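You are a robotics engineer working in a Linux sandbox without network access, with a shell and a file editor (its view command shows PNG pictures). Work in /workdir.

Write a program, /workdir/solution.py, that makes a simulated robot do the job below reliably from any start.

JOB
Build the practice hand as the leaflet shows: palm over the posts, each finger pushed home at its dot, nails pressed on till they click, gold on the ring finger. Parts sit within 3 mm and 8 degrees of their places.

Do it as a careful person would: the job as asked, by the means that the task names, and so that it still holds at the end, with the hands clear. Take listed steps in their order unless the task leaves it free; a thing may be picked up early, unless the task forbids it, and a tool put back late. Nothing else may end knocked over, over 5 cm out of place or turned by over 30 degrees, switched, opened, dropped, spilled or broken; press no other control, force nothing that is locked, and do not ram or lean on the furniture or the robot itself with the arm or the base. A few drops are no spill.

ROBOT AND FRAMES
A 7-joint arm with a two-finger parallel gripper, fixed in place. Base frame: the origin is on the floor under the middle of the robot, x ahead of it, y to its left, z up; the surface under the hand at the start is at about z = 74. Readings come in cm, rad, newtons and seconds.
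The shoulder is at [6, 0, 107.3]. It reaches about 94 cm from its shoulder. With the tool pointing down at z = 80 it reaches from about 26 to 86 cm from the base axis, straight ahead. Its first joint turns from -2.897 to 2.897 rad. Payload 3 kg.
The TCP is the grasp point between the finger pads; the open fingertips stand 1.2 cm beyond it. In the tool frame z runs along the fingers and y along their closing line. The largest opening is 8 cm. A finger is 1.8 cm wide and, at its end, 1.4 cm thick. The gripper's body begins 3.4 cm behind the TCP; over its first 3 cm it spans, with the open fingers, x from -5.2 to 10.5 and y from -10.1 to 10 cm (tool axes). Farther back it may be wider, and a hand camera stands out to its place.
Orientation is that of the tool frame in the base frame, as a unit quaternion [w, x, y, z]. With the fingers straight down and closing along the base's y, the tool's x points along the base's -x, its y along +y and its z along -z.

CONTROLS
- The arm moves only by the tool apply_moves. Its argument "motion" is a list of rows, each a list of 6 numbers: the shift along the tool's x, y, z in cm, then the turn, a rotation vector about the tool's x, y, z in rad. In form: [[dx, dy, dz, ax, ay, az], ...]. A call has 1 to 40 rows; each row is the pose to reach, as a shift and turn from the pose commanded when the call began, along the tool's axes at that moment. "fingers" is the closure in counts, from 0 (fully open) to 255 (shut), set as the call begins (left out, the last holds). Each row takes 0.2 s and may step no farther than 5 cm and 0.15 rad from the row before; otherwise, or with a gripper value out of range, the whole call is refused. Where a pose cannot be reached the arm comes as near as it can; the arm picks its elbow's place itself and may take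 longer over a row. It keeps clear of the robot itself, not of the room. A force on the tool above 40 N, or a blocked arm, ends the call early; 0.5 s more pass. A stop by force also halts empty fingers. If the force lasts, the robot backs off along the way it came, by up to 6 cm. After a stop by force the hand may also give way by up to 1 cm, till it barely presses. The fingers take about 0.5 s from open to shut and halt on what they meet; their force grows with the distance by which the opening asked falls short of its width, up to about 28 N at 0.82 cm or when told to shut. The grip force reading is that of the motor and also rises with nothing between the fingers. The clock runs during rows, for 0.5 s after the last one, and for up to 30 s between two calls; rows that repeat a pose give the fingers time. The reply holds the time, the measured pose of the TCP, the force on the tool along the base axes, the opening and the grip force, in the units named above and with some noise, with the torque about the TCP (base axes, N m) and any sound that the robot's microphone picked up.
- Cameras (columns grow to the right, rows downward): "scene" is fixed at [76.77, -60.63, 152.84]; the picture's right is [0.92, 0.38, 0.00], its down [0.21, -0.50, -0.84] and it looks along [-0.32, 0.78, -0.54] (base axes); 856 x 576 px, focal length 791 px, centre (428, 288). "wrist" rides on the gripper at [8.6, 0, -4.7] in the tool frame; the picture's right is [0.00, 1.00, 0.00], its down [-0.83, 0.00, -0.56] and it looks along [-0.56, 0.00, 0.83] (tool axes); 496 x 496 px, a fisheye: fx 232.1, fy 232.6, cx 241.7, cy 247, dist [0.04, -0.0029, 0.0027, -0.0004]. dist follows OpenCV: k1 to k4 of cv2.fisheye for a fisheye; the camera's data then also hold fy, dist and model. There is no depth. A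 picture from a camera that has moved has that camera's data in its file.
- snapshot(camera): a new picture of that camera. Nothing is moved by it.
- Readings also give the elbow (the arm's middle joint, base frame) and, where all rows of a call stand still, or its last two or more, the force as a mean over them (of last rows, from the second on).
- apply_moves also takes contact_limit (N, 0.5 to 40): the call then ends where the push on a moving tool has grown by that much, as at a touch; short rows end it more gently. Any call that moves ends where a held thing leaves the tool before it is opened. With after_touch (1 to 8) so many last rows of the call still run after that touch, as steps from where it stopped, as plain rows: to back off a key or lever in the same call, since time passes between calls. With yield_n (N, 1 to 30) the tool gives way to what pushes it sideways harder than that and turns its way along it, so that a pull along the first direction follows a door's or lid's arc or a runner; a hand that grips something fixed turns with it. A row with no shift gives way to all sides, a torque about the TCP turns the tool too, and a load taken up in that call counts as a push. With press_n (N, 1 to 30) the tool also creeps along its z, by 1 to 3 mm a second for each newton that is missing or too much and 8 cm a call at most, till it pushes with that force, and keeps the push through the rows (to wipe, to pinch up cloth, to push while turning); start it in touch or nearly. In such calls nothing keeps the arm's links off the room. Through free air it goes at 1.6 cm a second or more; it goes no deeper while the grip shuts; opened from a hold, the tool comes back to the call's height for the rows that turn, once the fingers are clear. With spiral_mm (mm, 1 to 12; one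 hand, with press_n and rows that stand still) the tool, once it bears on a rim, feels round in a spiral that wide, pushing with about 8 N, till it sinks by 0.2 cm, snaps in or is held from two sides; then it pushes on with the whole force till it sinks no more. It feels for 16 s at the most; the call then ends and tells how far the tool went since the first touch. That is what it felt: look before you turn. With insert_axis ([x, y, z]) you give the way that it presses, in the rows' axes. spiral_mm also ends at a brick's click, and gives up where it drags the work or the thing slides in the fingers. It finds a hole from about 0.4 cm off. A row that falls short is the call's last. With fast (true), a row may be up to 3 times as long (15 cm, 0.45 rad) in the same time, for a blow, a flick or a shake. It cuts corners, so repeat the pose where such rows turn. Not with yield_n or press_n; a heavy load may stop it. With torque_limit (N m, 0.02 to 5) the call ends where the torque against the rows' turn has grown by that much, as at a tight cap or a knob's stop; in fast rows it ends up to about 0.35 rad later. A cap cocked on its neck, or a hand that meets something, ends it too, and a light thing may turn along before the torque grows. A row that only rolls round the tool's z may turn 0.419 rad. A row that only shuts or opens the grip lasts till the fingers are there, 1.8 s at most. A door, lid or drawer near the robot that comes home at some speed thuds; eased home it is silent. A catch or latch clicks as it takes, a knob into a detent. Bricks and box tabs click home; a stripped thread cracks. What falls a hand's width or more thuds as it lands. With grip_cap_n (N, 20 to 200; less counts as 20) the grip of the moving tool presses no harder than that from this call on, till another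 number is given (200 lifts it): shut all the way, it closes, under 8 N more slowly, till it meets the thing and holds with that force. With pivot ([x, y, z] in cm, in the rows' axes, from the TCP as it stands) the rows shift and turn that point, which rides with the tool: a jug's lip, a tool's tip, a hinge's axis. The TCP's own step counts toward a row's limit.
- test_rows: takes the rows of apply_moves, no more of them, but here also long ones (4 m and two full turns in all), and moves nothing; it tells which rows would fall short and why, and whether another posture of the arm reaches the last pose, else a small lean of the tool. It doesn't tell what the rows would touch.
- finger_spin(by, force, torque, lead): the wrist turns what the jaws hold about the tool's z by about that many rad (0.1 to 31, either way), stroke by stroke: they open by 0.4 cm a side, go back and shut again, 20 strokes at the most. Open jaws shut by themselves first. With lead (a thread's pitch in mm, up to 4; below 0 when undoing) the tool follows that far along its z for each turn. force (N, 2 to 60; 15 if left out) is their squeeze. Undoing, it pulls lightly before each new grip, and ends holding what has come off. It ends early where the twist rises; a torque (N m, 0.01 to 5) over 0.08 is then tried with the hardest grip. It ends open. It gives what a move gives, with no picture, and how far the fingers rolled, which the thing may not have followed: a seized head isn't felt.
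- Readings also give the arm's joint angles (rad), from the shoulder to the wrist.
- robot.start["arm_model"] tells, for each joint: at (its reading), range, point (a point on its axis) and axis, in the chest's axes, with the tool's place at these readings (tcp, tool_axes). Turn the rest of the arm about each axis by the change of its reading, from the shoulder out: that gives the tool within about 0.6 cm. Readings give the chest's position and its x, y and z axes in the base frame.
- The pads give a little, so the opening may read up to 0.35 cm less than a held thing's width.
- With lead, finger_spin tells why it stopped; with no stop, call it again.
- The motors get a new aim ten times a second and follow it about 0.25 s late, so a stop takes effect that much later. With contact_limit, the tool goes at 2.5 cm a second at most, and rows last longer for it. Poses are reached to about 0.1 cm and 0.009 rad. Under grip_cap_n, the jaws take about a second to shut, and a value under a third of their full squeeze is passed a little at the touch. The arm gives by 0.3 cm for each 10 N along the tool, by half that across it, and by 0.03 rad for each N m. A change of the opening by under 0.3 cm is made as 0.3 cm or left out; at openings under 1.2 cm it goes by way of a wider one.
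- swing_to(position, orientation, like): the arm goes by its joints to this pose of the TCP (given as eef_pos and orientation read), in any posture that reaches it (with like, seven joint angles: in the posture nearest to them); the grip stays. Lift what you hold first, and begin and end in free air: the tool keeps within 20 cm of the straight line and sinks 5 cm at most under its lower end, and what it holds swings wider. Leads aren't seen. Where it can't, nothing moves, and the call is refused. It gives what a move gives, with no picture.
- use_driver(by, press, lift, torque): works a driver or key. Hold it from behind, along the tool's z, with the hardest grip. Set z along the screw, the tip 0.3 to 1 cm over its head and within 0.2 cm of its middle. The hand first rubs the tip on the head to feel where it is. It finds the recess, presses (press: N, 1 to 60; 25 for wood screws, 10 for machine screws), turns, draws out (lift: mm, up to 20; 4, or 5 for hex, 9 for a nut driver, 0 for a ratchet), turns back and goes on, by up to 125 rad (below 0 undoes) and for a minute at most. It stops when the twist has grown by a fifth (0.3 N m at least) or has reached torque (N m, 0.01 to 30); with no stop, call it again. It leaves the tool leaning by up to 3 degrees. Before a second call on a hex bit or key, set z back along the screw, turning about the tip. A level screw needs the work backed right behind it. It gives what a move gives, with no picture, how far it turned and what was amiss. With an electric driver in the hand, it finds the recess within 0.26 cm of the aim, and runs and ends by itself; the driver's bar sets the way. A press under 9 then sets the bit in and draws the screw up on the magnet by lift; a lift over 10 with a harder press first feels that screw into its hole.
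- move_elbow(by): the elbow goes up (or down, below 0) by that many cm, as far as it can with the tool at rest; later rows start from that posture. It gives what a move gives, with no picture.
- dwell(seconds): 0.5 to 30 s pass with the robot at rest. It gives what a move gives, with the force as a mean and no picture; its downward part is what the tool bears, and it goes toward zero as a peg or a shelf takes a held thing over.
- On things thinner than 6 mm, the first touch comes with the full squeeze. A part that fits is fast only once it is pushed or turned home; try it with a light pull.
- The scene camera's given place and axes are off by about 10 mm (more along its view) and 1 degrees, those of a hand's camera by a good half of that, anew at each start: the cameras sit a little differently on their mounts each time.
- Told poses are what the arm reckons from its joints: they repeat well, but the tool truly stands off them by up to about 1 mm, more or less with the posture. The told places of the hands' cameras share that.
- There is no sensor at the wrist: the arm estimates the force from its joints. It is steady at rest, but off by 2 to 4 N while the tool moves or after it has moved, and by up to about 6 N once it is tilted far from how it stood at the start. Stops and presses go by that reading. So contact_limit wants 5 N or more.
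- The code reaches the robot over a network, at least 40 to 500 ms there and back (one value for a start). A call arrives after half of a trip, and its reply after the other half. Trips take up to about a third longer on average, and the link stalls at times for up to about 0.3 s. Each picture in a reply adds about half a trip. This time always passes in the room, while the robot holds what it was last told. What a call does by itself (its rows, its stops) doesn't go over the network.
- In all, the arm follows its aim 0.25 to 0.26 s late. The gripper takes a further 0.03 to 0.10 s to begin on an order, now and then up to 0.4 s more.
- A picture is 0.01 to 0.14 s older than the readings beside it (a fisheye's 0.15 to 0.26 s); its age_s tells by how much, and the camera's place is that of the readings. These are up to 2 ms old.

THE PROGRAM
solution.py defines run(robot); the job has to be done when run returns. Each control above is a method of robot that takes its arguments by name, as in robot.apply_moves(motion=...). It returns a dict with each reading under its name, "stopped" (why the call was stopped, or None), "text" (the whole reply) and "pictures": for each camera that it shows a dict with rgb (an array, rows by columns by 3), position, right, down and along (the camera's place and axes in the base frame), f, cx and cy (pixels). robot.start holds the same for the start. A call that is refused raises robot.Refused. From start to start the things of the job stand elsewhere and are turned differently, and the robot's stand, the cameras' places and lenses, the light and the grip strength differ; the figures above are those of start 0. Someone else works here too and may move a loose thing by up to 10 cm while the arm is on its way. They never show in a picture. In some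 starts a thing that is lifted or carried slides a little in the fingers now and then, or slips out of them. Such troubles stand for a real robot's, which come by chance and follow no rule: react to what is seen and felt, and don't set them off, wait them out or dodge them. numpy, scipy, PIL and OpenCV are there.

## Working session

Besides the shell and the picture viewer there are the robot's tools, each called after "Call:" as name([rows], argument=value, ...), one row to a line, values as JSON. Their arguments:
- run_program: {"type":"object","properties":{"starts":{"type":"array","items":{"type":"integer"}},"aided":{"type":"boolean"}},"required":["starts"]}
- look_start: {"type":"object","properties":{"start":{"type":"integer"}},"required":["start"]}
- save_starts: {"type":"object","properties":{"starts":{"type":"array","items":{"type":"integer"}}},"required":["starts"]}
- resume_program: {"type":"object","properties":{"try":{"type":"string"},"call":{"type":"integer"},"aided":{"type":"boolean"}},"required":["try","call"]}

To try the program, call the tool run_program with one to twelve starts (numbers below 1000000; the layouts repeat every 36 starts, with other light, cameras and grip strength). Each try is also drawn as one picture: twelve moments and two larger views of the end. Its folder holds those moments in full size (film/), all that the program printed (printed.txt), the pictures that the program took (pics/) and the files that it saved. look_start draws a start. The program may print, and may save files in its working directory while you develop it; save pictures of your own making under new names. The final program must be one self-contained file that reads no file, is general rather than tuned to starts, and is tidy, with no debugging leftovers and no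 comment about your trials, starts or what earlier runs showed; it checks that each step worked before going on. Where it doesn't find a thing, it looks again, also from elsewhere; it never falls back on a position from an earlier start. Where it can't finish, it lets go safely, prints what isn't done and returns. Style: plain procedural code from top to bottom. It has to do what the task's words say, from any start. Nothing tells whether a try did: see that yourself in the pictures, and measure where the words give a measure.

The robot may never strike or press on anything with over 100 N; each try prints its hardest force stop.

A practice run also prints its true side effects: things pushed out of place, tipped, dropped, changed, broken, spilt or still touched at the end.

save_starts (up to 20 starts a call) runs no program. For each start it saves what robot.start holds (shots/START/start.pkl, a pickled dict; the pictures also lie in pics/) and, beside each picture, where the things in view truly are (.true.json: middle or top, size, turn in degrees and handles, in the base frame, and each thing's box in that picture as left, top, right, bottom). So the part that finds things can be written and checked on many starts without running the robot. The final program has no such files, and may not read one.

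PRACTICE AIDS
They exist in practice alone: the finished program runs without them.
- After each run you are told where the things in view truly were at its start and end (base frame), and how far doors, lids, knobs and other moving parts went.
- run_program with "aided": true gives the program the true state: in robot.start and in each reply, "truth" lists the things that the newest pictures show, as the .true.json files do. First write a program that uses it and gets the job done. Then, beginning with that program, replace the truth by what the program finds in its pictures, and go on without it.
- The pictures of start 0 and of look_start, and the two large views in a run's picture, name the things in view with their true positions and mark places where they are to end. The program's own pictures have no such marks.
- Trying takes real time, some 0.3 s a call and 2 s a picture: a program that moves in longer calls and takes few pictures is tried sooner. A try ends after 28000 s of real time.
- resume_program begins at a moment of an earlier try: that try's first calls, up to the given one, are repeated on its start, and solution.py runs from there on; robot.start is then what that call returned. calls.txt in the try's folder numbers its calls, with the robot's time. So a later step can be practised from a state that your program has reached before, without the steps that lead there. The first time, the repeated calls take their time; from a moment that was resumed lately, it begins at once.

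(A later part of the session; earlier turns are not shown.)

```bash
cd /workdir && ls && wc -l src/*.py && cat src/p1_head.py src/p2_motion.py
```

```text
build.sh
dv.py
pics
runs
shots
solution.py
src
start0
t1.py
t10.py
t11.py
t12.py
t13.py
t14.py
t2.py
t3.py
t4.py
t5.py
t6.py
t7.py
t8.py
t9.py
tmp
tools.py
vis.py
   40 src/dev.py
   43 src/dev_base.py
   23 src/exp2.py
   33 src/exp3.py
   22 src/exp4.py
   33 src/exp5.py
   37 src/exp6.py
   15 src/exp7.py
  111 src/p1_head.py
  138 src/p2_motion.py
  367 src/p3_vision.py
  202 src/p4_setup.py
  141 src/p5_handling.py
  225 src/p6_steps.py
 1430 total
"""Builds the practice hand: palm over the posts, fingers onto their pegs, nails into the fingertips.

Lengths are in cm, angles in rad, poses are 4 x 4 matrices. The frame of every part has z up and
x pointing from the fingertips towards the wrist. The tool's heading is the way its camera faces.
"""
import cv2
import numpy as np
from numpy.linalg import inv, norm
from scipy.ndimage import gaussian_filter1d
from scipy.spatial.transform import Rotation

# ---------------------------------------------------------------- the kit and the gripper

TABLE = 74.0
BOARD = 0.6                                  # thickness of the boards that the parts lie on
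STAND_SIZE = (27.0, 25.0, 1.3)
POSTS_ON_STAND = (8.1, 1.18)                 # the point midway between the posts
POST_PITCH, POST_HEIGHT = 3.69, 3.2
CUFF = (6.1, 5.2, 2.7)                       # the palm's frame lies under the middle of its cuff
HOLDER_HEIGHT = 1.4                          # of the tubes that the nails wait in
PIN_LENGTH = 0.5

# In the leaflet's order: length, width, the dot on the palm, the peg's direction, the dot's hue
# against skin (as an angle in the plane of log red/green and log green/blue).
FINGERS = {
    'ring': dict(length=7.56, width=1.7, knuckle=(-10.09, 1.11, 2.09), angle=-7.5, hue=152),
    'middle': dict(length=8.27, width=1.7, knuckle=(-10.38, -0.94, 2.09), angle=7.5, hue=237),
    'little': dict(length=5.97, width=1.6, knuckle=(-9.14, 2.99, 2.08), angle=-23.0, hue=96),
    'index': dict(length=7.08, width=1.7, knuckle=(-9.81, -2.91, 2.08), angle=22.5, hue=54),
    'thumb': dict(length=5.37, width=1.9, knuckle=(-6.32, -4.61, 2.19), angle=59.5, hue=298),
}
DOT_INSET, DOT_HEIGHT = 0.7, 1.6             # a finger's frame lies under its socket end
HOLE_INSET, HOLE_HEIGHT = 0.9, 1.2
KNUCKLE_INSET, PEG_LENGTH = 0.78, 1.5        # from a dot on the palm to its peg's root, and on

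# Cross-sections of a nail, whose frame lies at the top of its pin: x, half width, height.
NAIL_SECTIONS = [(0.735, 0.287, 0.30), (0.656, 0.473, 0.37), (0.488, 0.631, 0.44), (0.191, 0.705, 0.53),
                 (-0.204, 0.727, 0.57), (-0.6, 0.711, 0.56), (-0.996, 0.652, 0.53), (-1.391, 0.537, 0.46),
                 (-1.688, 0.383, 0.39), (-1.856, 0.234, 0.33), (-1.935, 0.114, 0.24)]
NAILS = {'red nail 1': 'thumb', 'red nail 2': 'index', 'red nail 3': 'middle', 'gold nail': 'ring', 'red nail 4': 'little'}

NAIL_PROUD = 0.2                             # how high a nail rests in its hole before it clicks

# The room kept free for the leaflet, in the stand's frame: its foot, its lean, its two ends.
LEAFLET_FOOT, LEAFLET_LEAN, LEAFLET_ENDS = 14.0, 0.5, (-21.0, 32.0)

FULL_OPENING = 8.0
FINGERTIP = 1.2                              # how far the jaws reach beyond the TCP
GRIPPER = np.array([(x, y, -3.4) for x in (-5.2, 5.2) for y in (-10.1, -5, 0, 5, 10.1)]
                   + [(10.5, -2.5, -3.4), (10.5, 2.5, -3.4), (0, -2.5, FINGERTIP), (0, 2.5, FINGERTIP)])
TOOL_DOWN = np.diag([-1.0, 1.0, -1.0, 1.0])
WRIST_RANGE = np.radians((-108, 198))        # of the tool's heading against its bearing
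TRAVEL_HEIGHT = TABLE + 7.6                  # of the TCP; what it holds then clears the posts


class Trouble(Exception):
    """A step did not work out."""


# ---------------------------------------------------------------- poses

def frame(x=0.0, y=0.0, z=0.0, yaw=0.0):
    return twist([x, y, z, 0.0, 0.0, yaw])


def twist(vector):
    """The pose for a shift followed by a rotation vector."""
    pose = np.eye(4)
    pose[:3, :3] = cv2.Rodrigues(np.array(vector[3:6], float))[0]
    pose[:3, 3] = vector[:3]
    return pose


def untwist(pose):
    return np.r_[pose[:3, 3], Rotation.from_matrix(pose[:3, :3]).as_rotvec()]


def apply(pose, points):
    return np.asarray(points, float) @ pose[:3, :3].T + pose[:3, 3]


def raised(pose, height):
    return frame(z=height) @ pose


def at_height(pose, z):
    return raised(pose, z - pose[2, 3])


def wrap(angle):
    return (angle + np.pi) % (2 * np.pi) - np.pi


def yaw_of(pose):
    """The yaw of a part, or the heading of the tool."""
    return np.arctan2(-pose[0, 1], pose[1, 1])


def levelled(pose):
    return frame(*pose[:3, 3], yaw_of(pose))


def tilt_of(pose):
    return np.arccos(np.clip(pose[2, 2], -1, 1))


def tool_at(point, heading, pitch=0.0, roll=0.0):
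    """The tool at a point, fingers down; pitch swings the fingertips forward."""
    return frame(*point, heading) @ twist([0, 0, 0, 0, -pitch, 0]) @ twist([0, 0, 0, roll, 0, 0]) @ TOOL_DOWN


# ---------------------------------------------------------------- moving

def take_readings(bot, reply):
    w, x, y, z = reply['orientation']
    bot['tool'] = twist(np.r_[reply['eef_pos'], Rotation.from_quat([x, y, z, w]).as_rotvec()])
    bot['reply'] = reply
    bot['clicks'] += any(word in str(reply.get('heard')) for word in ('snap', 'click'))
    return reply


def send(bot, poses, **options):
    """One call of the arm, which keeps track of the commanded pose that the next rows start from."""
    rows = [untwist(inv(bot['aim']) @ pose).tolist() for pose in poses]
    reply = take_readings(bot, bot['robot'].apply_moves(motion=rows, **options))
    off = untwist(inv(poses[-1]) @ bot['tool'])
    if reply['stopped'] or 'press_n' in options or norm(off[:3]) > 1.0 or norm(off[3:]) > 0.05:
        bot['aim'] = bot['tool']
    else:
        bot['aim'] = poses[-1]
    return reply


def bearing(bot, point):
    """The direction from the shoulder to a point."""
    return np.arctan2(point[1] - bot['shoulder'][1], point[0] - bot['shoulder'][0])


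def wrist_turn(bot, pose):
    """The tool's heading against its bearing, cut in the gap that the last joint cannot cross."""
    return wrap(yaw_of(pose) - bearing(bot, pose[:3, 3]) - np.pi / 4) + np.pi / 4


def spare_reach(bot, pose):
    """How much farther the arm could stretch with the tool at this pose."""
    axis = pose[:3, 2]
    offset = pose[:3, 3] - bot['hand_length'] * axis - bot['shoulder']
    along = offset @ axis
    return bot['arm_length'] - np.hypot(along, norm(offset - along * axis) - bot['wrist_offset'])


def room_to_leaflet(bot, pose):
    """The gap between the gripper and the room that is kept for the leaflet."""
    if 'stand' not in bot:
        return np.inf
    x, y, z = apply(inv(bot['stand']) @ pose, GRIPPER).T
    in_front = LEAFLET_FOOT + LEAFLET_LEAN * (z + STAND_SIZE[2]) - x
    return np.max([in_front, LEAFLET_ENDS[0] - y, y - LEAFLET_ENDS[1]], axis=0).min()


def usable(bot, pose):
    return (spare_reach(bot, pose) > 0.7 and WRIST_RANGE[0] < wrist_turn(bot, pose) < WRIST_RANGE[1]
            and norm(pose[:2, 3]) > 30 and room_to_leaflet(bot, pose) > 0.3)


def path(bot, start, end, step):
    """Poses from start to end, at most step apart, with the wrist turning the way it is free to."""
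    headings = [bearing(bot, pose[:3, 3]) + wrist_turn(bot, pose) for pose in (start, end)]
    turn = headings[1] - headings[0]
    if norm(end[:3, 3] - start[:3, 3]) < 5 and abs(wrap(turn)) < 0.3:
        turn = wrap(turn)
    lean = inv(levelled(start)) @ start
    more_lean = untwist(inv(lean) @ inv(levelled(end)) @ end)
    shift = end[:3, 3] - start[:3, 3]
    count = int(max(norm(shift) / step, (abs(turn) + norm(more_lean[3:])) / 0.13)) + 1
    return [frame(*(start[:3, 3] + part * shift), headings[0] + part * turn) @ lean @ twist(part * more_lean)
            for part in np.arange(1, count + 1) / count]


def move(bot, *stations, step=4.0, **options):
    """Takes the tool through these poses and gives the last reply; a stop ends the way early."""
    poses = [bot['aim']]
    for station in stations:
        if len(poses) == 1 or not np.allclose(station, poses[-1], atol=1e-3):
            poses += path(bot, poses[-1], station, step) + [station]
    for first in range(1, len(poses), 40):
        reply = send(bot, poses[first:first + 40], **options)
        if reply['stopped']:
            break
    return reply


def go(bot, *stations, step=4.0, **options):
    """A move through free air, which has to arrive."""
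    reply = move(bot, *stations, step=step, **options)
    if reply['stopped'] or norm(bot['tool'][:3, 3] - stations[-1][:3, 3]) > 1.0:
        raise Trouble('the arm did not get where it was sent (%s)' % reply['stopped'])
    bot['aim'] = frame(*0.25 * (bot['tool'][:3, 3] - bot['aim'][:3, 3])) @ bot['aim']


def travel(bot, pose, step=4.0, **options):
    """Up, over everything on the table and around the leaflet, and down to a pose."""
    here = bot['aim']
    if norm(pose[:2, 3] - here[:2, 3]) < 1 and abs(wrap(yaw_of(pose) - yaw_of(here))) < 0.1:
        return go(bot, pose, step=step, **options)
    first, last = (at_height(end, max(end[2, 3], TRAVEL_HEIGHT)) for end in (here, pose))
    stations = [first, last]
    if min(room_to_leaflet(bot, passed) for passed in path(bot, first, last, 2.0)) < 0.3:
        for end in (first, last):
            excess = max(0.0, apply(inv(bot['stand']), end[:3, 3])[0] - (LEAFLET_FOOT - 8.0))
            stations.insert(-1, frame(*-excess * bot['stand'][:3, 0]) @ end)
    return go(bot, *stations, pose, step=step, **options)


def feel(bot, pose, force, step=0.08):
    """Creeps to a pose, call by call. Tells whether it ended early, at that much force or at a click."""
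    start, clicks = bot['aim'], bot['clicks']
    way = pose[:3, 3] - start[:3, 3]
    idle = np.array(bot['reply']['force'])
    for passed in path(bot, start, pose, 1.4 * step):
        reply = move(bot, passed, step=step)
        print('      feel', (bot['tool'][:3, 3] - pose[:3, 3]).round(2), (reply['force'] - idle).round(1))  #D
        if reply['stopped'] or bot['clicks'] > clicks or (idle - reply['force']) @ way > force * norm(way):
            return True
    return False


def nudge(bot, pose, force, step):
    """A slow move that ends at a touch. Gives how far the tool stays short of the pose."""
    way = pose[:3, 3] - bot['aim'][:3, 3]
    way /= norm(way) + 1e-9
    for _ in range(3):
        start = bot['tool'][:3, 3]
        reply = move(bot, pose, step=step, contact_limit=force)
        gone, left = (bot['tool'][:3, 3] - start) @ way, (pose[:3, 3] - bot['tool'][:3, 3]) @ way
        if 'was asked' not in str(reply['stopped']) or gone < 0.1 or left < 0.25:
            break
    return left


def counts(opening):
    return int(round(255 * (1 - np.clip(opening / FULL_OPENING, 0, 1))))


def set_jaws(bot, opening):
    """Drives the jaws to an opening and gives the width that they reach."""
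    return send(bot, [bot['aim']] * 2, fingers=counts(opening))['width']
```

```bash
cd /workdir && cat src/p3_vision.py
```

```text
# ---------------------------------------------------------------- cameras

def told_pose(picture):
    left, _, right = np.linalg.svd(np.c_[picture['right'], picture['down'], picture['along']])
    pose = frame(*picture['position'])
    pose[:3, :3] = left @ right
    return pose


def make_view(picture, tool, gains):
    """A picture, smoothed and white-balanced, with its lens and the pose of the tool."""
    image = cv2.GaussianBlur(np.asarray(picture['rgb'], np.float32), (0, 0), 0.6) * np.float32(gains)
    lens = {key: picture[key] for key in ('f', 'fy', 'cx', 'cy', 'dist') if key in picture}
    return dict(image=image, lens=lens, tool=tool)


def look(bot):
    picture = bot['robot'].snapshot(camera='wrist')['pictures']['wrist']
    view = make_view(picture, told_pose(picture) @ inv(bot['told_mount']), bot['gains'])
    view['opening'] = bot['reply']['width']
    return view


def camera_of(bot, view):
    return view['camera'] if 'camera' in view else view['tool'] @ bot['mount']


def project(lens, points):
    """Pixels of points that are given in the camera's frame."""
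    x, y, z = points[..., 0], points[..., 1], points[..., 2]
    if 'dist' in lens:
        radius = np.hypot(x, y) + 1e-9
        angle = np.arctan2(radius, z)
        scale = angle * np.polyval(np.r_[lens['dist'][::-1], 1.0], np.minimum(angle, 1.5) ** 2) / radius
    else:
        scale = 1 / np.maximum(z, 1e-3)
    return np.stack([lens['cx'] + lens['f'] * scale * x, lens['cy'] + lens.get('fy', lens['f']) * scale * y], -1)


def in_sight(bot, view, points):
    """Which points (in the camera's frame) are in the picture and not behind the gripper."""
    pixels = project(view['lens'], points)
    rows, columns = view['image'].shape[:2]
    seen = (pixels[..., 0] > 3) & (pixels[..., 0] < columns - 4) & (pixels[..., 1] > 3) & (pixels[..., 1] < rows - 4)
    if 'camera' in view:
        return seen
    seen &= points[..., 2] > np.cos(1.04) * norm(points, axis=-1)
    eye = bot['mount'][:3, 3]
    ray = points @ bot['mount'][:3, :3].T
    forward = np.maximum(-ray[..., 0], 1e-6)
    beyond = forward > eye[0] - 1.0
    height = eye[2] + ray[..., 2] * (eye[0] - 1.0) / forward
    side = np.abs(eye[1] + ray[..., 1] * np.minimum((eye[0] + 1.0) / forward, 1.0))
    jaw = beyond & (height < FINGERTIP + 0.3) & (side > view['opening'] / 2 - 0.15)
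    body = beyond & (ray[..., 2] < 0.3 * forward)
    return seen & ~jaw & ~body


def sample(image, pixels, method=cv2.INTER_LINEAR):
    return cv2.remap(image, pixels.astype(np.float32), None, method)


def top_view(bot, view, plane, half, cell):
    """The picture laid on a square of a frame's xy plane, and which of its cells are seen."""
    steps = cell * np.arange(-round(half / cell), round(half / cell) + 1)
    x, y = np.meshgrid(steps, steps)
    points = apply(inv(camera_of(bot, view)) @ plane, np.stack([x, y, 0 * x], -1))
    return sample(view['image'], project(view['lens'], points)), in_sight(bot, view, points)


# ---------------------------------------------------------------- colours

def chroma(colours):
    """Log red/green and log green/blue, which shade leaves alone."""
    logs = np.log(np.maximum(colours, 0) + 12)
    return logs[..., 0] - logs[..., 1], logs[..., 1] - logs[..., 2]


def ramp(values, low, high):
    return np.clip((values - low) / (high - low), 0, 1)


def contrast(colours, kind):
    """A measure that is higher inside a patch of this kind than around it."""
    if kind in FINGERS:
        hue = np.radians(FINGERS[kind]['hue'])
        red, yellow = chroma(colours)
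        return float(np.cos(hue)) * red + float(np.sin(hue)) * yellow
    if kind == 'brass':
        red, yellow = chroma(colours)
        return 0.3 * red + yellow
    weights = {'hole': (-0.4, -0.4, -0.2), 'white': (0.2, 0.3, 0.5), 'red': (1.0, -1.2, 0.0),
               'gold': (0.3, 0.9, -1.5), 'skin': (1.0, 0.2, -1.0)}[kind]
    return colours @ np.float32(weights) / 100


def spot(values, radius):
    """The mean over a disc less the mean over a ring around it; the radius is in cells."""
    size = int(np.ceil(1.7 * radius))
    distance = np.hypot(*np.mgrid[-size:size + 1, -size:size + 1]) / radius
    disc, ring = distance < 0.9, (distance > 1.1) & (distance <= 1.7)
    return cv2.filter2D(values, -1, np.float32(disc / disc.sum() - ring / ring.sum()))


def likeness(colours, kind, cell):
    """How much each cell of a top view looks like this kind of thing, from 0 to 1."""
    red, yellow = chroma(colours)
    light = colours.mean(-1)
    if kind in FINGERS:
        red, yellow = spot(red, 0.32 / cell), spot(yellow, 0.32 / cell)
        off = wrap(np.arctan2(yellow, red) - np.radians(FINGERS[kind]['hue']))
        return ramp(np.hypot(red, yellow), 0.06, 0.3) * ramp(np.abs(off), 0.55, 0.3)
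    if kind == 'hole':
        disc = cv2.getStructuringElement(cv2.MORPH_ELLIPSE, (2 * round(0.4 / cell) + 1,) * 2)
        filled = cv2.morphologyEx(colours, cv2.MORPH_CLOSE, disc)
        depth = np.log((filled.mean(-1) + 12) / (light + 12))
        return cv2.dilate(ramp(depth, 0.2, 0.5) * likeness(filled, 'skin', cell), np.ones((3, 3)))
    if kind == 'skin':
        warmth = np.minimum(red, yellow) / (1 - 0.45 * ramp(light, 120, 200))
        return ramp(warmth, 0.05, 0.12) * ramp(np.maximum(red, yellow), 0.7, 0.55) * ramp(light, 30, 55)
    if kind == 'white':
        return ramp(light, 60, 130) * ramp(red, 0.2, 0.12)
    if kind == 'stand':
        return ramp(red - yellow, 0.06, 0.2) * ramp(light, 130, 90) * ramp(red, 0.55, 0.4)
    if kind == 'brass':
        return ramp(yellow, 0.05, 0.45) * ramp(red, 0.0, 0.15)
    if kind == 'red':
        return ramp(red, 0.55, 0.9) * ramp(yellow, 0.35, 0.15)
    return ramp(yellow, 0.4, 0.65) * ramp(red, 0.5, 0.35) * ramp(light, 35, 55)


# ---------------------------------------------------------------- finding things roughly

def spread(kind, weight, points):
    """Probes for one kind of colour; a negative weight asks for its absence."""
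    return [(kind, x, y, weight / len(points)) for x, y in points]


def lattice(xs, ys):
    return [(x, y) for x in xs for y in ys]


def find(bot, view, model, guess, within, turn=np.pi, cell=0.1, allowed=None):
    """Looks for a level thing within a distance and an angle of a guess. Gives its pose and a score up to 1.

    The model's groups of probes must all agree. Only cells that suit its very first probe are tried.
    """
    first, x0, y0, _ = model['probes'][0][0]
    anchor = frame(x0, y0, model['centre'][2])
    plane = levelled(guess) @ anchor
    extent = max(np.hypot(x - x0, y - y0) for group in model['probes'] for _, x, y, _ in group)
    margin, size = int(extent / cell) + 2, int(round(within / cell))
    colours, seen = top_view(bot, view, plane, (size + margin) * cell, cell)
    maps = {kind: cv2.GaussianBlur(np.float32(likeness(colours, kind, cell) * seen), (0, 0), 1.0)
            for kind in {probe[0] for group in model['probes'] for probe in group}}
    rows, columns = np.nonzero(maps[first][margin:-margin, margin:-margin] > 0.15)
    rows, columns = rows[:, None], columns[:, None]
    yaws = np.linspace(-turn, turn, 2 * int(turn * extent / (2.5 * cell)) + 3)
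    cos, sin = np.cos(yaws), np.sin(yaws)
    scores = np.ones((len(rows), len(yaws)), np.float32)
    for group in model['probes']:
        total = sum(np.float32(weight) * maps[kind][rows + margin + np.rint(((x - x0) * sin + (y - y0) * cos) / cell).astype(int),
                                                    columns + margin + np.rint(((x - x0) * cos - (y - y0) * sin) / cell).astype(int)]
                    for kind, x, y, weight in group)
        scores *= np.maximum(total, 0) / sum(max(probe[3], 0) for probe in group)
    xs, ys, yaws = np.broadcast_arrays((columns - size) * cell, (rows - size) * cell, yaws)
    good = scores > 0.1
    xs, ys, yaws, scores = xs[good], ys[good], yaws[good], scores[good]
    if allowed:
        middle = (model['centre'][0] - x0 + 1j * (model['centre'][1] - y0)) * np.exp(1j * yaws) + xs + 1j * ys
        scores = scores * allowed(apply(plane, np.c_[middle.real, middle.imag, 0 * xs]))
    if not scores.any():
        return guess, 0.0
    best = np.argmax(scores)
    turns = wrap(yaws - yaws[best])
    weights = ramp(scores / scores[best], 0.9, 1) * (np.hypot(xs - xs[best], ys - ys[best]) < 6 * cell) * (np.abs(turns) < 0.4)
    x, y, more = (np.average(values, weights=weights) for values in (xs, ys, turns))
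    return plane @ frame(x, y, 0, yaws[best] + more) @ inv(anchor), float(scores[best])


# ---------------------------------------------------------------- measuring things by their outlines

def outline(points, spacing):
    """Evenly spaced points on the outline of a convex cloud, seen from the origin, and steps along it."""
    ahead = points.mean(0) / norm(points.mean(0))
    across = np.cross([0.0, 1.0, 0.0], ahead)
    flat = np.c_[points @ across, points @ np.cross(ahead, across)] / (norm(across) * points @ ahead)[:, None]
    first = cv2.convexHull(np.float32(100 * flat), returnPoints=False)[:, 0]
    second = np.roll(first, -1)
    lengths = np.r_[0, np.cumsum(norm(flat[second] - flat[first], axis=1))]
    count = max(12, int(lengths[-1] / spacing))
    places = (np.arange(count) + 0.5) * lengths[-1] / count
    side = np.searchsorted(lengths, places) - 1
    steps = points[second[side]] - points[first[side]]
    return points[first[side]] + steps * ((places - lengths[side]) / np.diff(lengths)[side])[:, None], steps


def trace(bot, view, pose, patch, reach):
    """Searches the picture across the outline of a patch for its edge, up to reach pixels either way."""
    to_camera = inv(camera_of(bot, view)) @ pose
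    cloud = apply(to_camera, patch['points'])
    if cloud[:, 2].min() < 1.0:
        return None
    points, steps = outline(cloud, 1.6 / view['lens']['f'])
    pixels = project(view['lens'], points)
    tangents = project(view['lens'], points + 0.01 * steps) - pixels
    normals = np.c_[tangents[:, 1], -tangents[:, 0]] / (norm(tangents, axis=1, keepdims=True) + 1e-12)
    normals *= np.sign(np.sum(normals * (pixels - pixels.mean(0))))
    own = apply(inv(to_camera), points)
    usable = in_sight(bot, view, points)
    if patch.get('whole') and usable.mean() < 0.9:
        return None
    if 'keep' in patch:
        usable &= patch['keep'](own, inv(to_camera)[:3, 3])
    if usable.sum() < 6:
        return None
    own, pixels, normals = own[usable], pixels[usable], normals[usable]
    offsets = np.arange(-reach - 1.5, reach + 1.6, 0.25)
    colours = sample(view['image'], pixels[:, None] + normals[:, None] * offsets[:, None], cv2.INTER_CUBIC)
    fall = -4 * gaussian_filter1d(contrast(colours, patch['kind']), 2.5, axis=1, order=1, mode='nearest')
    peak = np.argmax(fall[:, 5:-5], axis=1) + 5
    before, top, after = (fall[np.arange(len(peak)), peak + shift] for shift in (-1, 0, 1))
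    offset = offsets[peak] + 0.25 * np.clip(0.5 * (before - after) / np.minimum(before - 2 * top + after, -1e-9), -1, 1)
    sharp = (top >= before) & (top >= after) & (top > max(0.3 * np.percentile(top, 75), 0.015))
    return dict(view=view, patch=patch, points=own[sharp], normals=normals[sharp], sought=len(own),
                edges=(pixels + normals * offset[:, None])[sharp])


def misfit(edge, to_camera):
    """How far the model's outline lies outside the traced edge, in pixels."""
    gaps = np.sum((project(edge['view']['lens'], apply(to_camera, edge['points'])) - edge['edges']) * edge['normals'], 1)
    return gaps - gaps.mean() if edge['patch'].get('whole') and len(gaps) else gaps


def solve(residuals, play, softness):
    """Robust Gauss-Newton from zero; play holds each parameter's likely size, 0 for a fixed one."""
    play = np.asarray(play, float)
    free = np.flatnonzero(play)
    values = np.zeros(len(play))
    for _ in range(5):
        errors = residuals(values)
        slopes = np.stack([(residuals(values + 1e-4 * np.eye(len(play))[k]) - errors) / 1e-4 for k in free], 1)
        weighted = slopes.T / (1 + (errors / softness) ** 2)
        stiffness = 1 / play[free] ** 2
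        values[free] -= np.linalg.solve(weighted @ slopes + np.diag(stiffness), weighted @ errors + stiffness * values[free])
    return values


def measure(bot, views, model, pose, play, reaches=(4, 2.5, 1.5)):
    """Fits a model's outlines to the views. Gives the pose, the share of outline found, and the edges."""
    centre = frame(*model['centre'])
    for reach in reaches:
        edges = [trace(bot, view, pose, patch, reach) for view in views for patch in model['patches']]
        edges = [edge for edge in edges if edge]
        if sum(len(edge['points']) for edge in edges) < 12:
            return pose, 0.0, []
        cameras = [inv(camera_of(bot, edge['view'])) for edge in edges]

        def residuals(values):
            moved = pose @ centre @ twist(values) @ inv(centre)
            return np.concatenate([misfit(edge, camera @ moved) for edge, camera in zip(edges, cameras)])

        pose = pose @ centre @ twist(solve(residuals, play, max(0.5, reach / 3))) @ inv(centre)
    found = sum(np.sum(np.abs(misfit(edge, camera @ pose)) < 1.0) for edge, camera in zip(edges, cameras))
    return pose, found / sum(edge['sought'] for edge in edges), edges


LYING = (1, 1, 0, 0, 0, 0.2)                 # the play of a thing on a known surface
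LEVEL = (1, 1, 0.5, 0, 0, 0.2)               # ... of a level thing at any height
LOOSE = (1, 1, 0.5, 0.2, 0.2, 0.2)
SLIDING = (1, 0, 0.5, 0, 0.2, 0)             # ... of a thing between the pads


# ---------------------------------------------------------------- what the things look like

def circle(x, y, z, radius):
    angles = np.linspace(0, 2 * np.pi, 24, endpoint=False)
    return np.c_[x + radius * np.cos(angles), y + radius * np.sin(angles), z + 0 * angles]


def dot_patch(name, x, y, z):
    dome = [circle(x, y, z + 0.1 * np.sin(angle), 0.32 * np.cos(angle)) for angle in (0, 0.5, 0.9, 1.3)]
    return dict(kind=name, points=np.concatenate(dome), whole=True)


def cuff_edges(points, eye):
    """The edges of the cuff's top that stand against the background, short of its corners."""
    half = np.array(CUFF[:2]) / 2
    near_edge = np.abs(points[:, :2]) > half - 0.25
    side_hidden = np.sign(points[:, :2]) * eye[:2] < half
    return np.any(near_edge & side_hidden & (np.abs(points[:, :2]) > half - 1e-3), axis=1) & ~np.all(near_edge, axis=1)


def palm_model():
    dots = [dot_patch(name, *finger['knuckle']) for name, finger in FINGERS.items()]
    top = np.array([(x * CUFF[0] / 2, y * CUFF[1] / 2, CUFF[2]) for x, y in lattice((-1, 1), (-1, 1))])
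    probes = [spread('skin', 1, [(-6.6, 0), (-5.6, -3.6)] + lattice((-8.2, -5), (-2, 0, 2)))
              + spread('white', 1, lattice((-2, 0, 2), (-1.6, 1.6)))
              + spread('skin', -1, lattice((-2, 0, 2), (-1.6, 1.6)) + [(-12.3, 0), (-8.8, -5.4), (-6, 5), (-3, -5.5)]),
              [('skin', -6.6, 0, 1.0)] + [(name, *finger['knuckle'][:2], 1.0) for name, finger in FINGERS.items()]]
    return dict(centre=(-5, 0, 2.1), probes=probes, patches=dots + [dict(kind='white', points=top, keep=cuff_edges)])


def held_palm_model():
    """The palm as it hangs in the jaws, where the holes in its cuff show dark."""
    holes = [dict(kind='hole', points=circle(x, 0, CUFF[2], 0.44), whole=True) for x in (-POST_PITCH / 2, POST_PITCH / 2)]
    return dict(centre=(-1.2, 0, 1.8), patches=palm_model()['patches'] + holes)


def finger_model(name):
    length = FINGERS[name]['length']
    along = np.linspace(-1.7, 1.7 - length, 4)
    probes = [[(name, -DOT_INSET, 0, 1.0)], [('hole', HOLE_INSET - length, 0, 1.0), ('skin', -length / 2, 0, 0.4)],
              spread('skin', 1, lattice(along, (-0.25, 0.25)) + [(0.4 - length, 0)])
              + spread('skin', -0.5, lattice(along, (-1.7, 1.7)) + [(-length - 1.2, 0)])]
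    hole = dict(kind='hole', points=circle(HOLE_INSET - length, 0, HOLE_HEIGHT, 0.19), whole=True)
    return dict(centre=(-length / 2, 0, 1.4), probes=probes, patches=[dot_patch(name, -DOT_INSET, 0, DOT_HEIGHT), hole])


def nail_model(colour):
    arch = np.linspace(0, np.pi, 11)
    shell = [np.c_[x + 0 * arch, half * np.cos(arch), 0.02 + (top - 0.02) * np.sin(arch)] for x, half, top in NAIL_SECTIONS]
    rim = [[(x, 0.9 * half, -0.06), (x, -0.9 * half, -0.06)] for x, half, _ in NAIL_SECTIONS]
    inside = [(x, side * (half - 0.15)) for x, half, _ in NAIL_SECTIONS[2:9] for side in (-1, 1)] + [(0.55, 0), (-1.75, 0)]
    outside = [(x, side * (half + 0.25)) for x, half, _ in NAIL_SECTIONS[1:10] for side in (-1, 1)] + [(1.05, 0), (-2.25, 0)]
    return dict(centre=(-0.6, 0, 0.2), probes=[spread(colour, 1, [(-0.6, 0)] + inside) + spread(colour, -1, outside)],
                patches=[dict(kind=colour, points=np.concatenate(shell + rim))])


def posts_model():
    """The two posts, in the frame that the palm will have on them."""
    places = (-POST_PITCH / 2, POST_PITCH / 2)
    patches = [dict(kind='brass', points=np.concatenate([circle(x, 0, 0.15, 0.36), circle(x, 0, POST_HEIGHT - 0.45, 0.36),
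                                                         circle(x, 0, POST_HEIGHT - 0.1, 0.25)])) for x in places]
    probes = [spread('brass', 1, [(x + shift, 0) for shift in (0, -0.5, 0.5)]) + spread('brass', -0.5, [(x, -1.0), (x, 1.0)])
              for x in places]
    return dict(centre=(0, 0, POST_HEIGHT / 2), probes=probes, patches=patches)


def stand_model():
    x, y = STAND_SIZE[0] / 2, STAND_SIZE[1] / 2
    spots = np.linspace(-0.8, 0.8, 5)

    def rim(out):
        return lattice((-x - out, x + out), y * spots) + lattice(x * spots, (-y - out, y + out))

    probes = [spread('stand', 0.5, [(-6.0, -9.0)] + rim(-5)) + spread('stand', 1, rim(-0.8)) + spread('stand', -1, rim(1.2))]
    return dict(centre=(0, 0, 0), probes=probes)


def model_of(name):
    if name == 'palm':
        return palm_model()
    return finger_model(name) if name in FINGERS else nail_model(name.split()[0])


def seat_of(name):
    """Where a finger belongs, in the palm's frame."""
    finger = FINGERS[name]
    return frame(*finger['knuckle'][:2], 0, np.radians(finger['angle'])) @ frame(-KNUCKLE_INSET)


def bed_of(name):
    """Where a nail belongs, in its finger's frame."""
    return frame(HOLE_INSET - FINGERS[name]['length'], 0, HOLE_HEIGHT)
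```

```bash
cd /workdir && cat src/p4_setup.py src/p5_handling.py
```

```text
# ---------------------------------------------------------------- looking around

def viewpoint(bot, point, heading, distance, slant=0.1, roll=0.0):
    """A tool pose whose camera sees a point from a distance and a slant, or as nearly so as the arm can."""
    sight = frame(yaw=heading) @ twist([0, 0, 0, roll, 0, 0])
    eye = np.asarray(point) - distance * apply(sight, [np.sin(slant), 0, -np.cos(slant)])
    towards = np.array([np.cos(bearing(bot, point)), np.sin(bearing(bot, point)), 0.0])
    for pull, more_pitch in sorted(lattice(range(-15, 40), range(0, 41, 5)), key=lambda way: abs(way[0]) + way[1] / 6):
        pose = tool_at((0, 0, 0), heading, np.radians(more_pitch) + min(slant - 0.35, 0), roll)
        pose[:3, 3] = eye - pull * towards - pose[:3, :3] @ bot['told_mount'][:3, 3]
        pose = raised(pose, max(0.0, TABLE + 5.5 - apply(pose, GRIPPER)[:, 2].min()))
        seen = apply(inv(pose @ bot['told_mount']), point)
        if seen[2] > np.cos(0.62) * norm(seen) and usable(bot, pose) and spare_reach(bot, pose) > 1.5:
            return pose
    raise Trouble('there is no place to look from')


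def look_at(bot, point, distance, slant=0.1, roll=0.0, heading=None):
    heading = bearing(bot, point) if heading is None else heading
    travel(bot, viewpoint(bot, point, heading, distance, slant, roll), fingers=0)
    return look(bot)


def surface_under(bot, point):
    x, y, _ = apply(inv(bot['stand']), point)
    on_stand = abs(x) < STAND_SIZE[0] / 2 and abs(y) < STAND_SIZE[1] / 2
    return TABLE + (STAND_SIZE[2] if on_stand else BOARD)


def resting_at(bot, name, point):
    """A guess for a part that lies loose at a point."""
    height = TABLE + BOARD + HOLDER_HEIGHT - 0.3 if name in NAILS else surface_under(bot, point)
    return frame(point[0], point[1], height)


def open_ground(bot, name):
    """Tells where the middle of a part may be: not on the leaflet, not out of reach, not where another part is."""
    def allowed(points):
        x, y, _ = apply(inv(bot['stand']), points).T
        free = (x < LEAFLET_FOOT + 1) | (y < LEAFLET_ENDS[0]) | (y > LEAFLET_ENDS[1])
        for other, pose in bot['parts'].items():
            x, y, _ = apply(inv(pose), points).T
            if other != name and name in NAILS and other in NAILS:
                free &= np.hypot(x + 0.6, y) > 1.3
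            elif other != name and name in FINGERS and other in FINGERS:
                free &= np.hypot(x - np.clip(x, -FINGERS[other]['length'], 0), y) > 1.2
            elif name in FINGERS and other == 'palm':
                free &= np.hypot(x + 6.5, y + 0.3) > 4.6
        return free & (norm(points[:, :2] - bot['shoulder'][:2], axis=1) < 98)

    return allowed


def search(bot, names, near=None):
    """Looks over the table, beginning near a point, until it has a rough pose for each of these parts."""
    places = [(0, -28), (0, 32), (-4, 0), (2, 18), (-18, -20), (-18, 24), (-22, 0), (-6, -46), (-8, 48), (14, -34), (14, 42)]
    spots = [apply(bot['stand'], (x, y, 0)) for x, y in places]
    scores = dict.fromkeys(names, 0.3)
    for name in names:
        bot['parts'].pop(name, None)
    for spot in spots if near is None else [near] + spots:
        wanted = [name for name in names if scores[name] < 0.55]
        if not wanted:
            break
        view = look_at(bot, spot, 22)
        for name in wanted:
            model = model_of(name)
            guess = resting_at(bot, name, spot) @ frame(*-np.array(model['centre']) * (1, 1, 0))
            pose, score = find(bot, view, model, guess, 17, allowed=open_ground(bot, name))
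            print('   search', name, round(score, 2), pp(pose))  #D
            if score > scores[name]:
                scores[name], bot['parts'][name] = score, pose


def crossing(bot, views, model, poses):
    """The pose at the height where two views agree about the middle of a thing."""
    points = [apply(pose, model['centre']) for pose in poses]
    rays = [point - camera_of(bot, view)[:3, 3] for point, view in zip(points, views)]
    slopes = [ray / ray[2] for ray in rays]
    spreading = slopes[0] - slopes[1]
    rise = np.clip((points[1] - points[0]) @ spreading / (spreading @ spreading + 1e-3), -2.5, 2.5)
    turn = wrap(yaw_of(poses[1]) - yaw_of(poses[0]))
    yaw = yaw_of(poses[0]) + 0.5 * (turn if abs(turn) < np.pi / 2 else wrap(turn + np.pi))
    return frame(*0.5 * (points[0] + points[1] + rise * (slopes[0] + slopes[1])), yaw) @ inv(frame(*model['centre']))


def inspect(bot, name, guess):
    """Measures a part near a guess, from two sides. Gives its pose and the views, or None twice."""
    model = model_of(name)
    middle = apply(guess, model['centre'])
    views, poses = [], []
    for roll in (-0.3, 0.3):
        views.append(look_at(bot, middle, 17 if name == 'palm' else 13, 0.2, roll))
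        pose, score = find(bot, views[-1], model, guess, 3, allowed=open_ground(bot, name))
        print('   inspect', name, round(score, 2), pp(pose))  #D
        if score < 0.3:
            return None, None
        poses.append(pose)
    centre, play = frame(*model['centre']), (1, 1, 0.5, 0, 0.2, 0.2) if name in FINGERS else LOOSE
    guesses = [crossing(bot, views, model, poses) @ centre @ frame(yaw=turn) @ inv(centre)
               for turn in ((0, np.pi) if name in NAILS else (0,))]
    pose, share, _ = max((measure(bot, views, model, pose, play, (5, 3, 2, 1.5)) for pose in guesses), key=lambda fit: fit[1])
    print('   loose fit', round(share, 2), pp(pose))  #D
    if tilt_of(pose) < (0.04 if name == 'palm' else 0.12):
        pose, share, _ = measure(bot, views, model, levelled(pose @ centre) @ inv(centre), LEVEL, (3, 2, 1.5))
    print('   inspected', name, round(share, 2), pp(pose), versus(name, pose))  #D
    return (pose, views) if share > 0.55 else (None, None)


def locate(bot, name):
    """Measures a part where it was last known to be, and searches for it if it is not there."""
    near = None
    for _ in range(3):
        if name in bot['parts']:
            pose, views = inspect(bot, name, bot['parts'][name])
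            if views:
                bot['parts'][name], bot['views'][name] = pose, views
                return pose
            near = apply(bot['parts'][name], model_of(name)['centre'])
        search(bot, [name], near)
    raise Trouble('the %s is not to be found' % name)


# ---------------------------------------------------------------- getting ready

def connect(robot):
    """The program's state: the last readings, the arm's measures, the camera's mount and the parts' poses."""
    start, arm = robot.start, robot.start['arm_model']
    shoulder, elbow, wrist = (np.array(arm['point'][k]) for k in (1, 3, 5))
    axis = np.array(arm['tool_axes'][2])
    hand = np.array(arm['tcp']) - wrist
    bot = dict(robot=robot, gains=np.ones(3), clicks=0, parts={}, views={}, clicked=set(),
               shoulder=shoulder + start['chest position'], arm_length=norm(elbow - shoulder) + norm(wrist - elbow),
               hand_length=abs(hand @ axis), wrist_offset=norm(np.cross(hand, axis)))
    take_readings(bot, start)
    bot['told_mount'] = inv(bot['tool']) @ told_pose(start['pictures']['wrist'])
    bot['mount'], bot['aim'] = bot['told_mount'], bot['tool']
    return bot


def white_balance(bot, view, plane):
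    """Makes the table top grey in this view and in all later ones; it is the commonest colour around."""
    colours, seen = top_view(bot, view, plane, 40, 0.5)
    light = colours[seen].mean(1)
    typical = np.median(colours[seen][light > 0.7 * np.percentile(light, 70)], axis=0)
    view['image'] *= typical.mean() / typical
    bot['gains'] = bot['gains'] * typical.mean() / typical


def find_stand(bot):
    """Looks for the stand from high up, turning farther and farther to both sides."""
    def glance(direction):
        ahead = frame(*bot['shoulder'][:2], 0, direction)
        go(bot, raised(bot['aim'], max(0.0, TABLE + 33 - bot['aim'][2, 3])),
           ahead @ tool_at((42, 0, TABLE + 33), 0), fingers=0)
        view, guess = look(bot), ahead @ frame(58, 0, TABLE + STAND_SIZE[2])
        white_balance(bot, view, guess)
        pose, score = find(bot, view, stand_model(), guess, 45, np.pi / 4, 0.5)
        print('stand', round(score, 2), pp(pose), versus('stand', pose))  #D
        return pose, score

    first = bearing(bot, bot['tool'][:3, 3])
    for turn in (0, -0.7, -1.4, -0.35, 0.7, 1.4):
        pose, score = glance(np.clip(first + turn, -1.9, 1.9))
        if score > 0.4:
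            pose, score = glance(bearing(bot, pose[:3, 3]))
            if score > 0.55:
                bot['stand'] = pose
                return
    raise Trouble('the stand is not to be found')


def calibrate(bot):
    """Finds how the camera really sits on the hand, from views of the palm from many sides."""
    model = palm_model()
    palm = locate(bot, 'palm')
    middle = apply(palm, model['centre'])
    traced = []
    for turn, distance, slant, roll in [(0, 16, 10, 20), (0, 16, 10, -20), (0, 16, -8, 0), (0, 17, 25, 0),
                                        (-60, 16, 20, 0), (0, 22, 35, 0), (60, 16, 20, 0), (120, 17, 20, 0)]:
        view = look_at(bot, middle, distance, np.radians(slant), np.radians(roll), bearing(bot, middle) + np.radians(turn))
        pose, score = find(bot, view, model, palm, 2.5, 0.15)
        pose, share, edges = measure(bot, [view], model, pose, LOOSE, (6, 4, 2.5, 1.5))
        print('calib', turn, round(score, 2), round(share, 2), pp(pose))  #D
        if score > 0.4 and share > 0.55:
            traced.append(edges)
    if len(traced) < 5:
        raise Trouble('the palm was not seen well enough to calibrate the camera')

    def misfits(values):
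        mount, pose = bot['told_mount'] @ twist(values[:6]), palm @ twist(values[6:])
        return [np.concatenate([misfit(edge, inv(edge['view']['tool'] @ mount) @ pose) for edge in edges]) for edges in traced]

    play = [0.5] * 3 + [0.012] * 3 + [2, 2, 1, 0.1, 0.1, 0.2]
    values = solve(lambda values: np.concatenate(misfits(values)), play, 20.0)
    values += solve(lambda more: np.concatenate(misfits(values + more)), play, 1.0)
    print('mount', values[:6].round(4), 'rms', np.round([np.median(np.abs(gaps)) for gaps in misfits(values)], 2))  #D
    if max(np.median(np.abs(gaps)) for gaps in misfits(values)) > 0.8:
        raise Trouble('the views of the palm do not agree')
    bot['mount'], bot['parts']['palm'] = bot['told_mount'] @ twist(values[:6]), palm @ twist(values[6:])


# ---------------------------------------------------------------- taking hold and putting down

def grips_for(name):
    """The ways to hold a part: what each costs, by how much it turns the part, and the tool in the part's frame."""
    for backwards, degrees in lattice((0, 1), range(-39, 16, 3)):
        heading, pitch = np.pi * backwards, np.radians(degrees)
        lean = np.sin(pitch) * (-1 if backwards else 1)
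        cost = abs(degrees) / 10 + 2 * backwards
        if name == 'palm':
            if degrees > -30:
                yield cost + 3 * backwards, 0.0, tool_at((-1.2, 0, 2.3), heading, pitch)
        elif name in FINGERS:
            length = FINGERS[name]['length']
            for x, roll in lattice((-0.3 - length / 2, 2.0 - length, -1.8), (0.0, -0.2, 0.2)):
                tip = (x, 0, 0.35 + 0.8 * abs(lean) + 0.5 * abs(roll))
                yield (cost + 0.5 * abs(x + 0.3 + length / 2) + 15 * abs(roll), 0.0,
                       tool_at(tip, heading, pitch, roll) @ frame(z=-FINGERTIP))
        else:
            tip = (-0.2 + lean, 0, -0.17 + 0.6 * abs(lean))
            for turn in np.radians(np.arange(-30, 31, 5)):
                yield cost + 7 * abs(turn), turn, tool_at(tip, heading, pitch) @ frame(z=-FINGERTIP)


def plan(bot, name, targets):
    """The handiest grip that serves both where the part is and at one of the targets, the first preferred."""
    best = None
    for cost, turn, grip in sorted(grips_for(name), key=lambda way: way[0]):
        if best and cost > best[0]:
            break
        start = bot['parts'][name] @ frame(yaw=turn) @ grip
        for rank, target in enumerate(targets):
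            if usable(bot, start) and usable(bot, target @ grip):
                spare = min(spare_reach(bot, start), spare_reach(bot, target @ grip))
                total = cost + 10 * rank + 2 * max(0.0, 2.5 - spare)
                if not best or total < best[0]:
                    best = total, turn, grip, rank
    if not best:
        raise Trouble('the %s cannot be reached' % name)
    print('   plan', name, 'cost %.1f turn %.0f' % (best[0], np.degrees(best[1])), pp(best[2]), best[3])  #D
    return best[1:]


def confirm(bot, name):
    """A last look at a part from above its grip. Refines its pose, or reports that it has moved."""
    model, known, view = model_of(name), bot['parts'][name], look(bot)
    pose, share, _ = measure(bot, [view], model, known, LYING)
    shift = norm(apply(pose, model['centre']) - apply(known, model['centre']))
    print('   confirm', name, round(share, 2), pp(inv(known) @ pose))  #D
    if share < 0.45 or shift > 0.4:
        raise Trouble('the %s is not where it was' % name)
    bot['parts'][name] = measure(bot, bot['views'][name] + [view], model, known, LEVEL, (2.5, 1.5))[0]
    return bot['parts'][name]


def pick(bot, name, grip, turn=0.0):
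    """Shuts the jaws on a part that has just been located. Gives its pose in the tool's frame."""
    if name == 'palm':
        opening, width, hover = FULL_OPENING, CUFF[1], 5.0
    elif name in FINGERS:
        opening, width, hover = 2.9, FINGERS[name]['width'] - 0.2, 2.4
    else:
        opening, width, hover = 3.0, 1.25, 2.0
    travel(bot, raised(bot['parts'][name] @ frame(yaw=turn) @ grip, hover), fingers=counts(opening))
    pose = confirm(bot, name) @ frame(yaw=turn)
    if nudge(bot, pose @ grip, 8, 0.4) > 0.25:
        raise Trouble('the jaws met something on the way down to the %s' % name)
    reached = set_jaws(bot, 0)
    print('   gripped', name, reached, pp(inv(pose @ grip) @ bot['tool'] @ TOOL_DOWN))  #D
    if abs(reached - width) > 0.35:
        raise Trouble('the jaws did not get the %s' % name)
    landing = (inv(pose) @ bot['tool'])[:3, 3] - grip[:3, 3]
    bot['holding'] = name
    return inv(frame(landing[0], 0, landing[2]) @ grip)


def carry(bot, name, held, pose):
    """Brings the part in the jaws to a pose, and makes sure that it came along."""
    width = bot['reply']['width']
    try:
        travel(bot, pose @ inv(held), step=3.0)
    finally:
        bot['parts'][name] = at_height(bot['tool'] @ held, resting_at(bot, name, bot['tool'][:3, 3])[2, 3])
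    if bot['reply']['width'] < 0.6 * width:
        raise Trouble('the %s slipped out of the jaws' % name)


def palm_in_hand(bot, view, held):
    """Measures how the palm sits in the jaws now."""
    pose = measure(bot, [view], held_palm_model(), view['tool'] @ held, SLIDING, (20, 16, 12, 8, 5))[0]
    pose, share, _ = measure(bot, [view], held_palm_model(), pose, LOOSE)
    print('   in hand palm', round(share, 2), pp(inv(view['tool'] @ held) @ pose))  #D
    return inv(view['tool']) @ pose if share > 0.5 else held


def nail_in_hand(bot, view, name, held):
    pose, share, _ = measure(bot, [view], model_of(name), view['tool'] @ held, (1, 0, 0.1, 0, 0.05, 0), (5, 3, 2, 1.5))
    print('   in hand', name, round(share, 2), pp(inv(view['tool'] @ held) @ pose))  #D
    return inv(view['tool']) @ pose if share > 0.5 else held


def let_go(bot, clearance=0.8):
    """Opens the jaws just enough and lifts them clear."""
    bot['holding'] = None
    set_jaws(bot, bot['reply']['width'] + clearance)
    go(bot, raised(bot['tool'], 3.0), step=1.0)


def set_down(bot, name, held, pose):
    """Lowers the part from above a pose until it rests, and lets go."""
    if nudge(bot, raised(pose, 0.45) @ inv(held), 6, 0.25) < 0.15:
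        nudge(bot, raised(pose, -0.15) @ inv(held), 5, 0.08)
    bot['parts'][name] = pose
    print('   set down', name, pp(inv(pose) @ bot['tool'] @ held))  #D
    let_go(bot)


def get_clear(bot):
    """After any trouble: puts down what the jaws still hold, where they are, and lifts them."""
    bot['aim'] = bot['tool']
    if bot.get('holding') and bot['reply']['width'] > 0.6:
        nudge(bot, at_height(bot['tool'], TABLE + FINGERTIP), 5, 0.15)
    bot['holding'] = None
    if bot['reply']['grasp_force'] > 5:
        set_jaws(bot, bot['reply']['width'] + 0.8)
    move(bot, raised(bot['tool'], max(1.0, TRAVEL_HEIGHT + 1 - bot['tool'][2, 3])), step=1.5)


def insist(bot, step, *arguments, tries=6):
    """Repeats a step until it tells that its work is done."""
    reason = 'it did not stay in place'
    for _ in range(tries):
        try:
            if step(bot, *arguments) is not False:
                return
        except Trouble as trouble:
            reason = str(trouble)
            print('Trying again:', reason)
            get_clear(bot)
    raise Trouble(reason)
```

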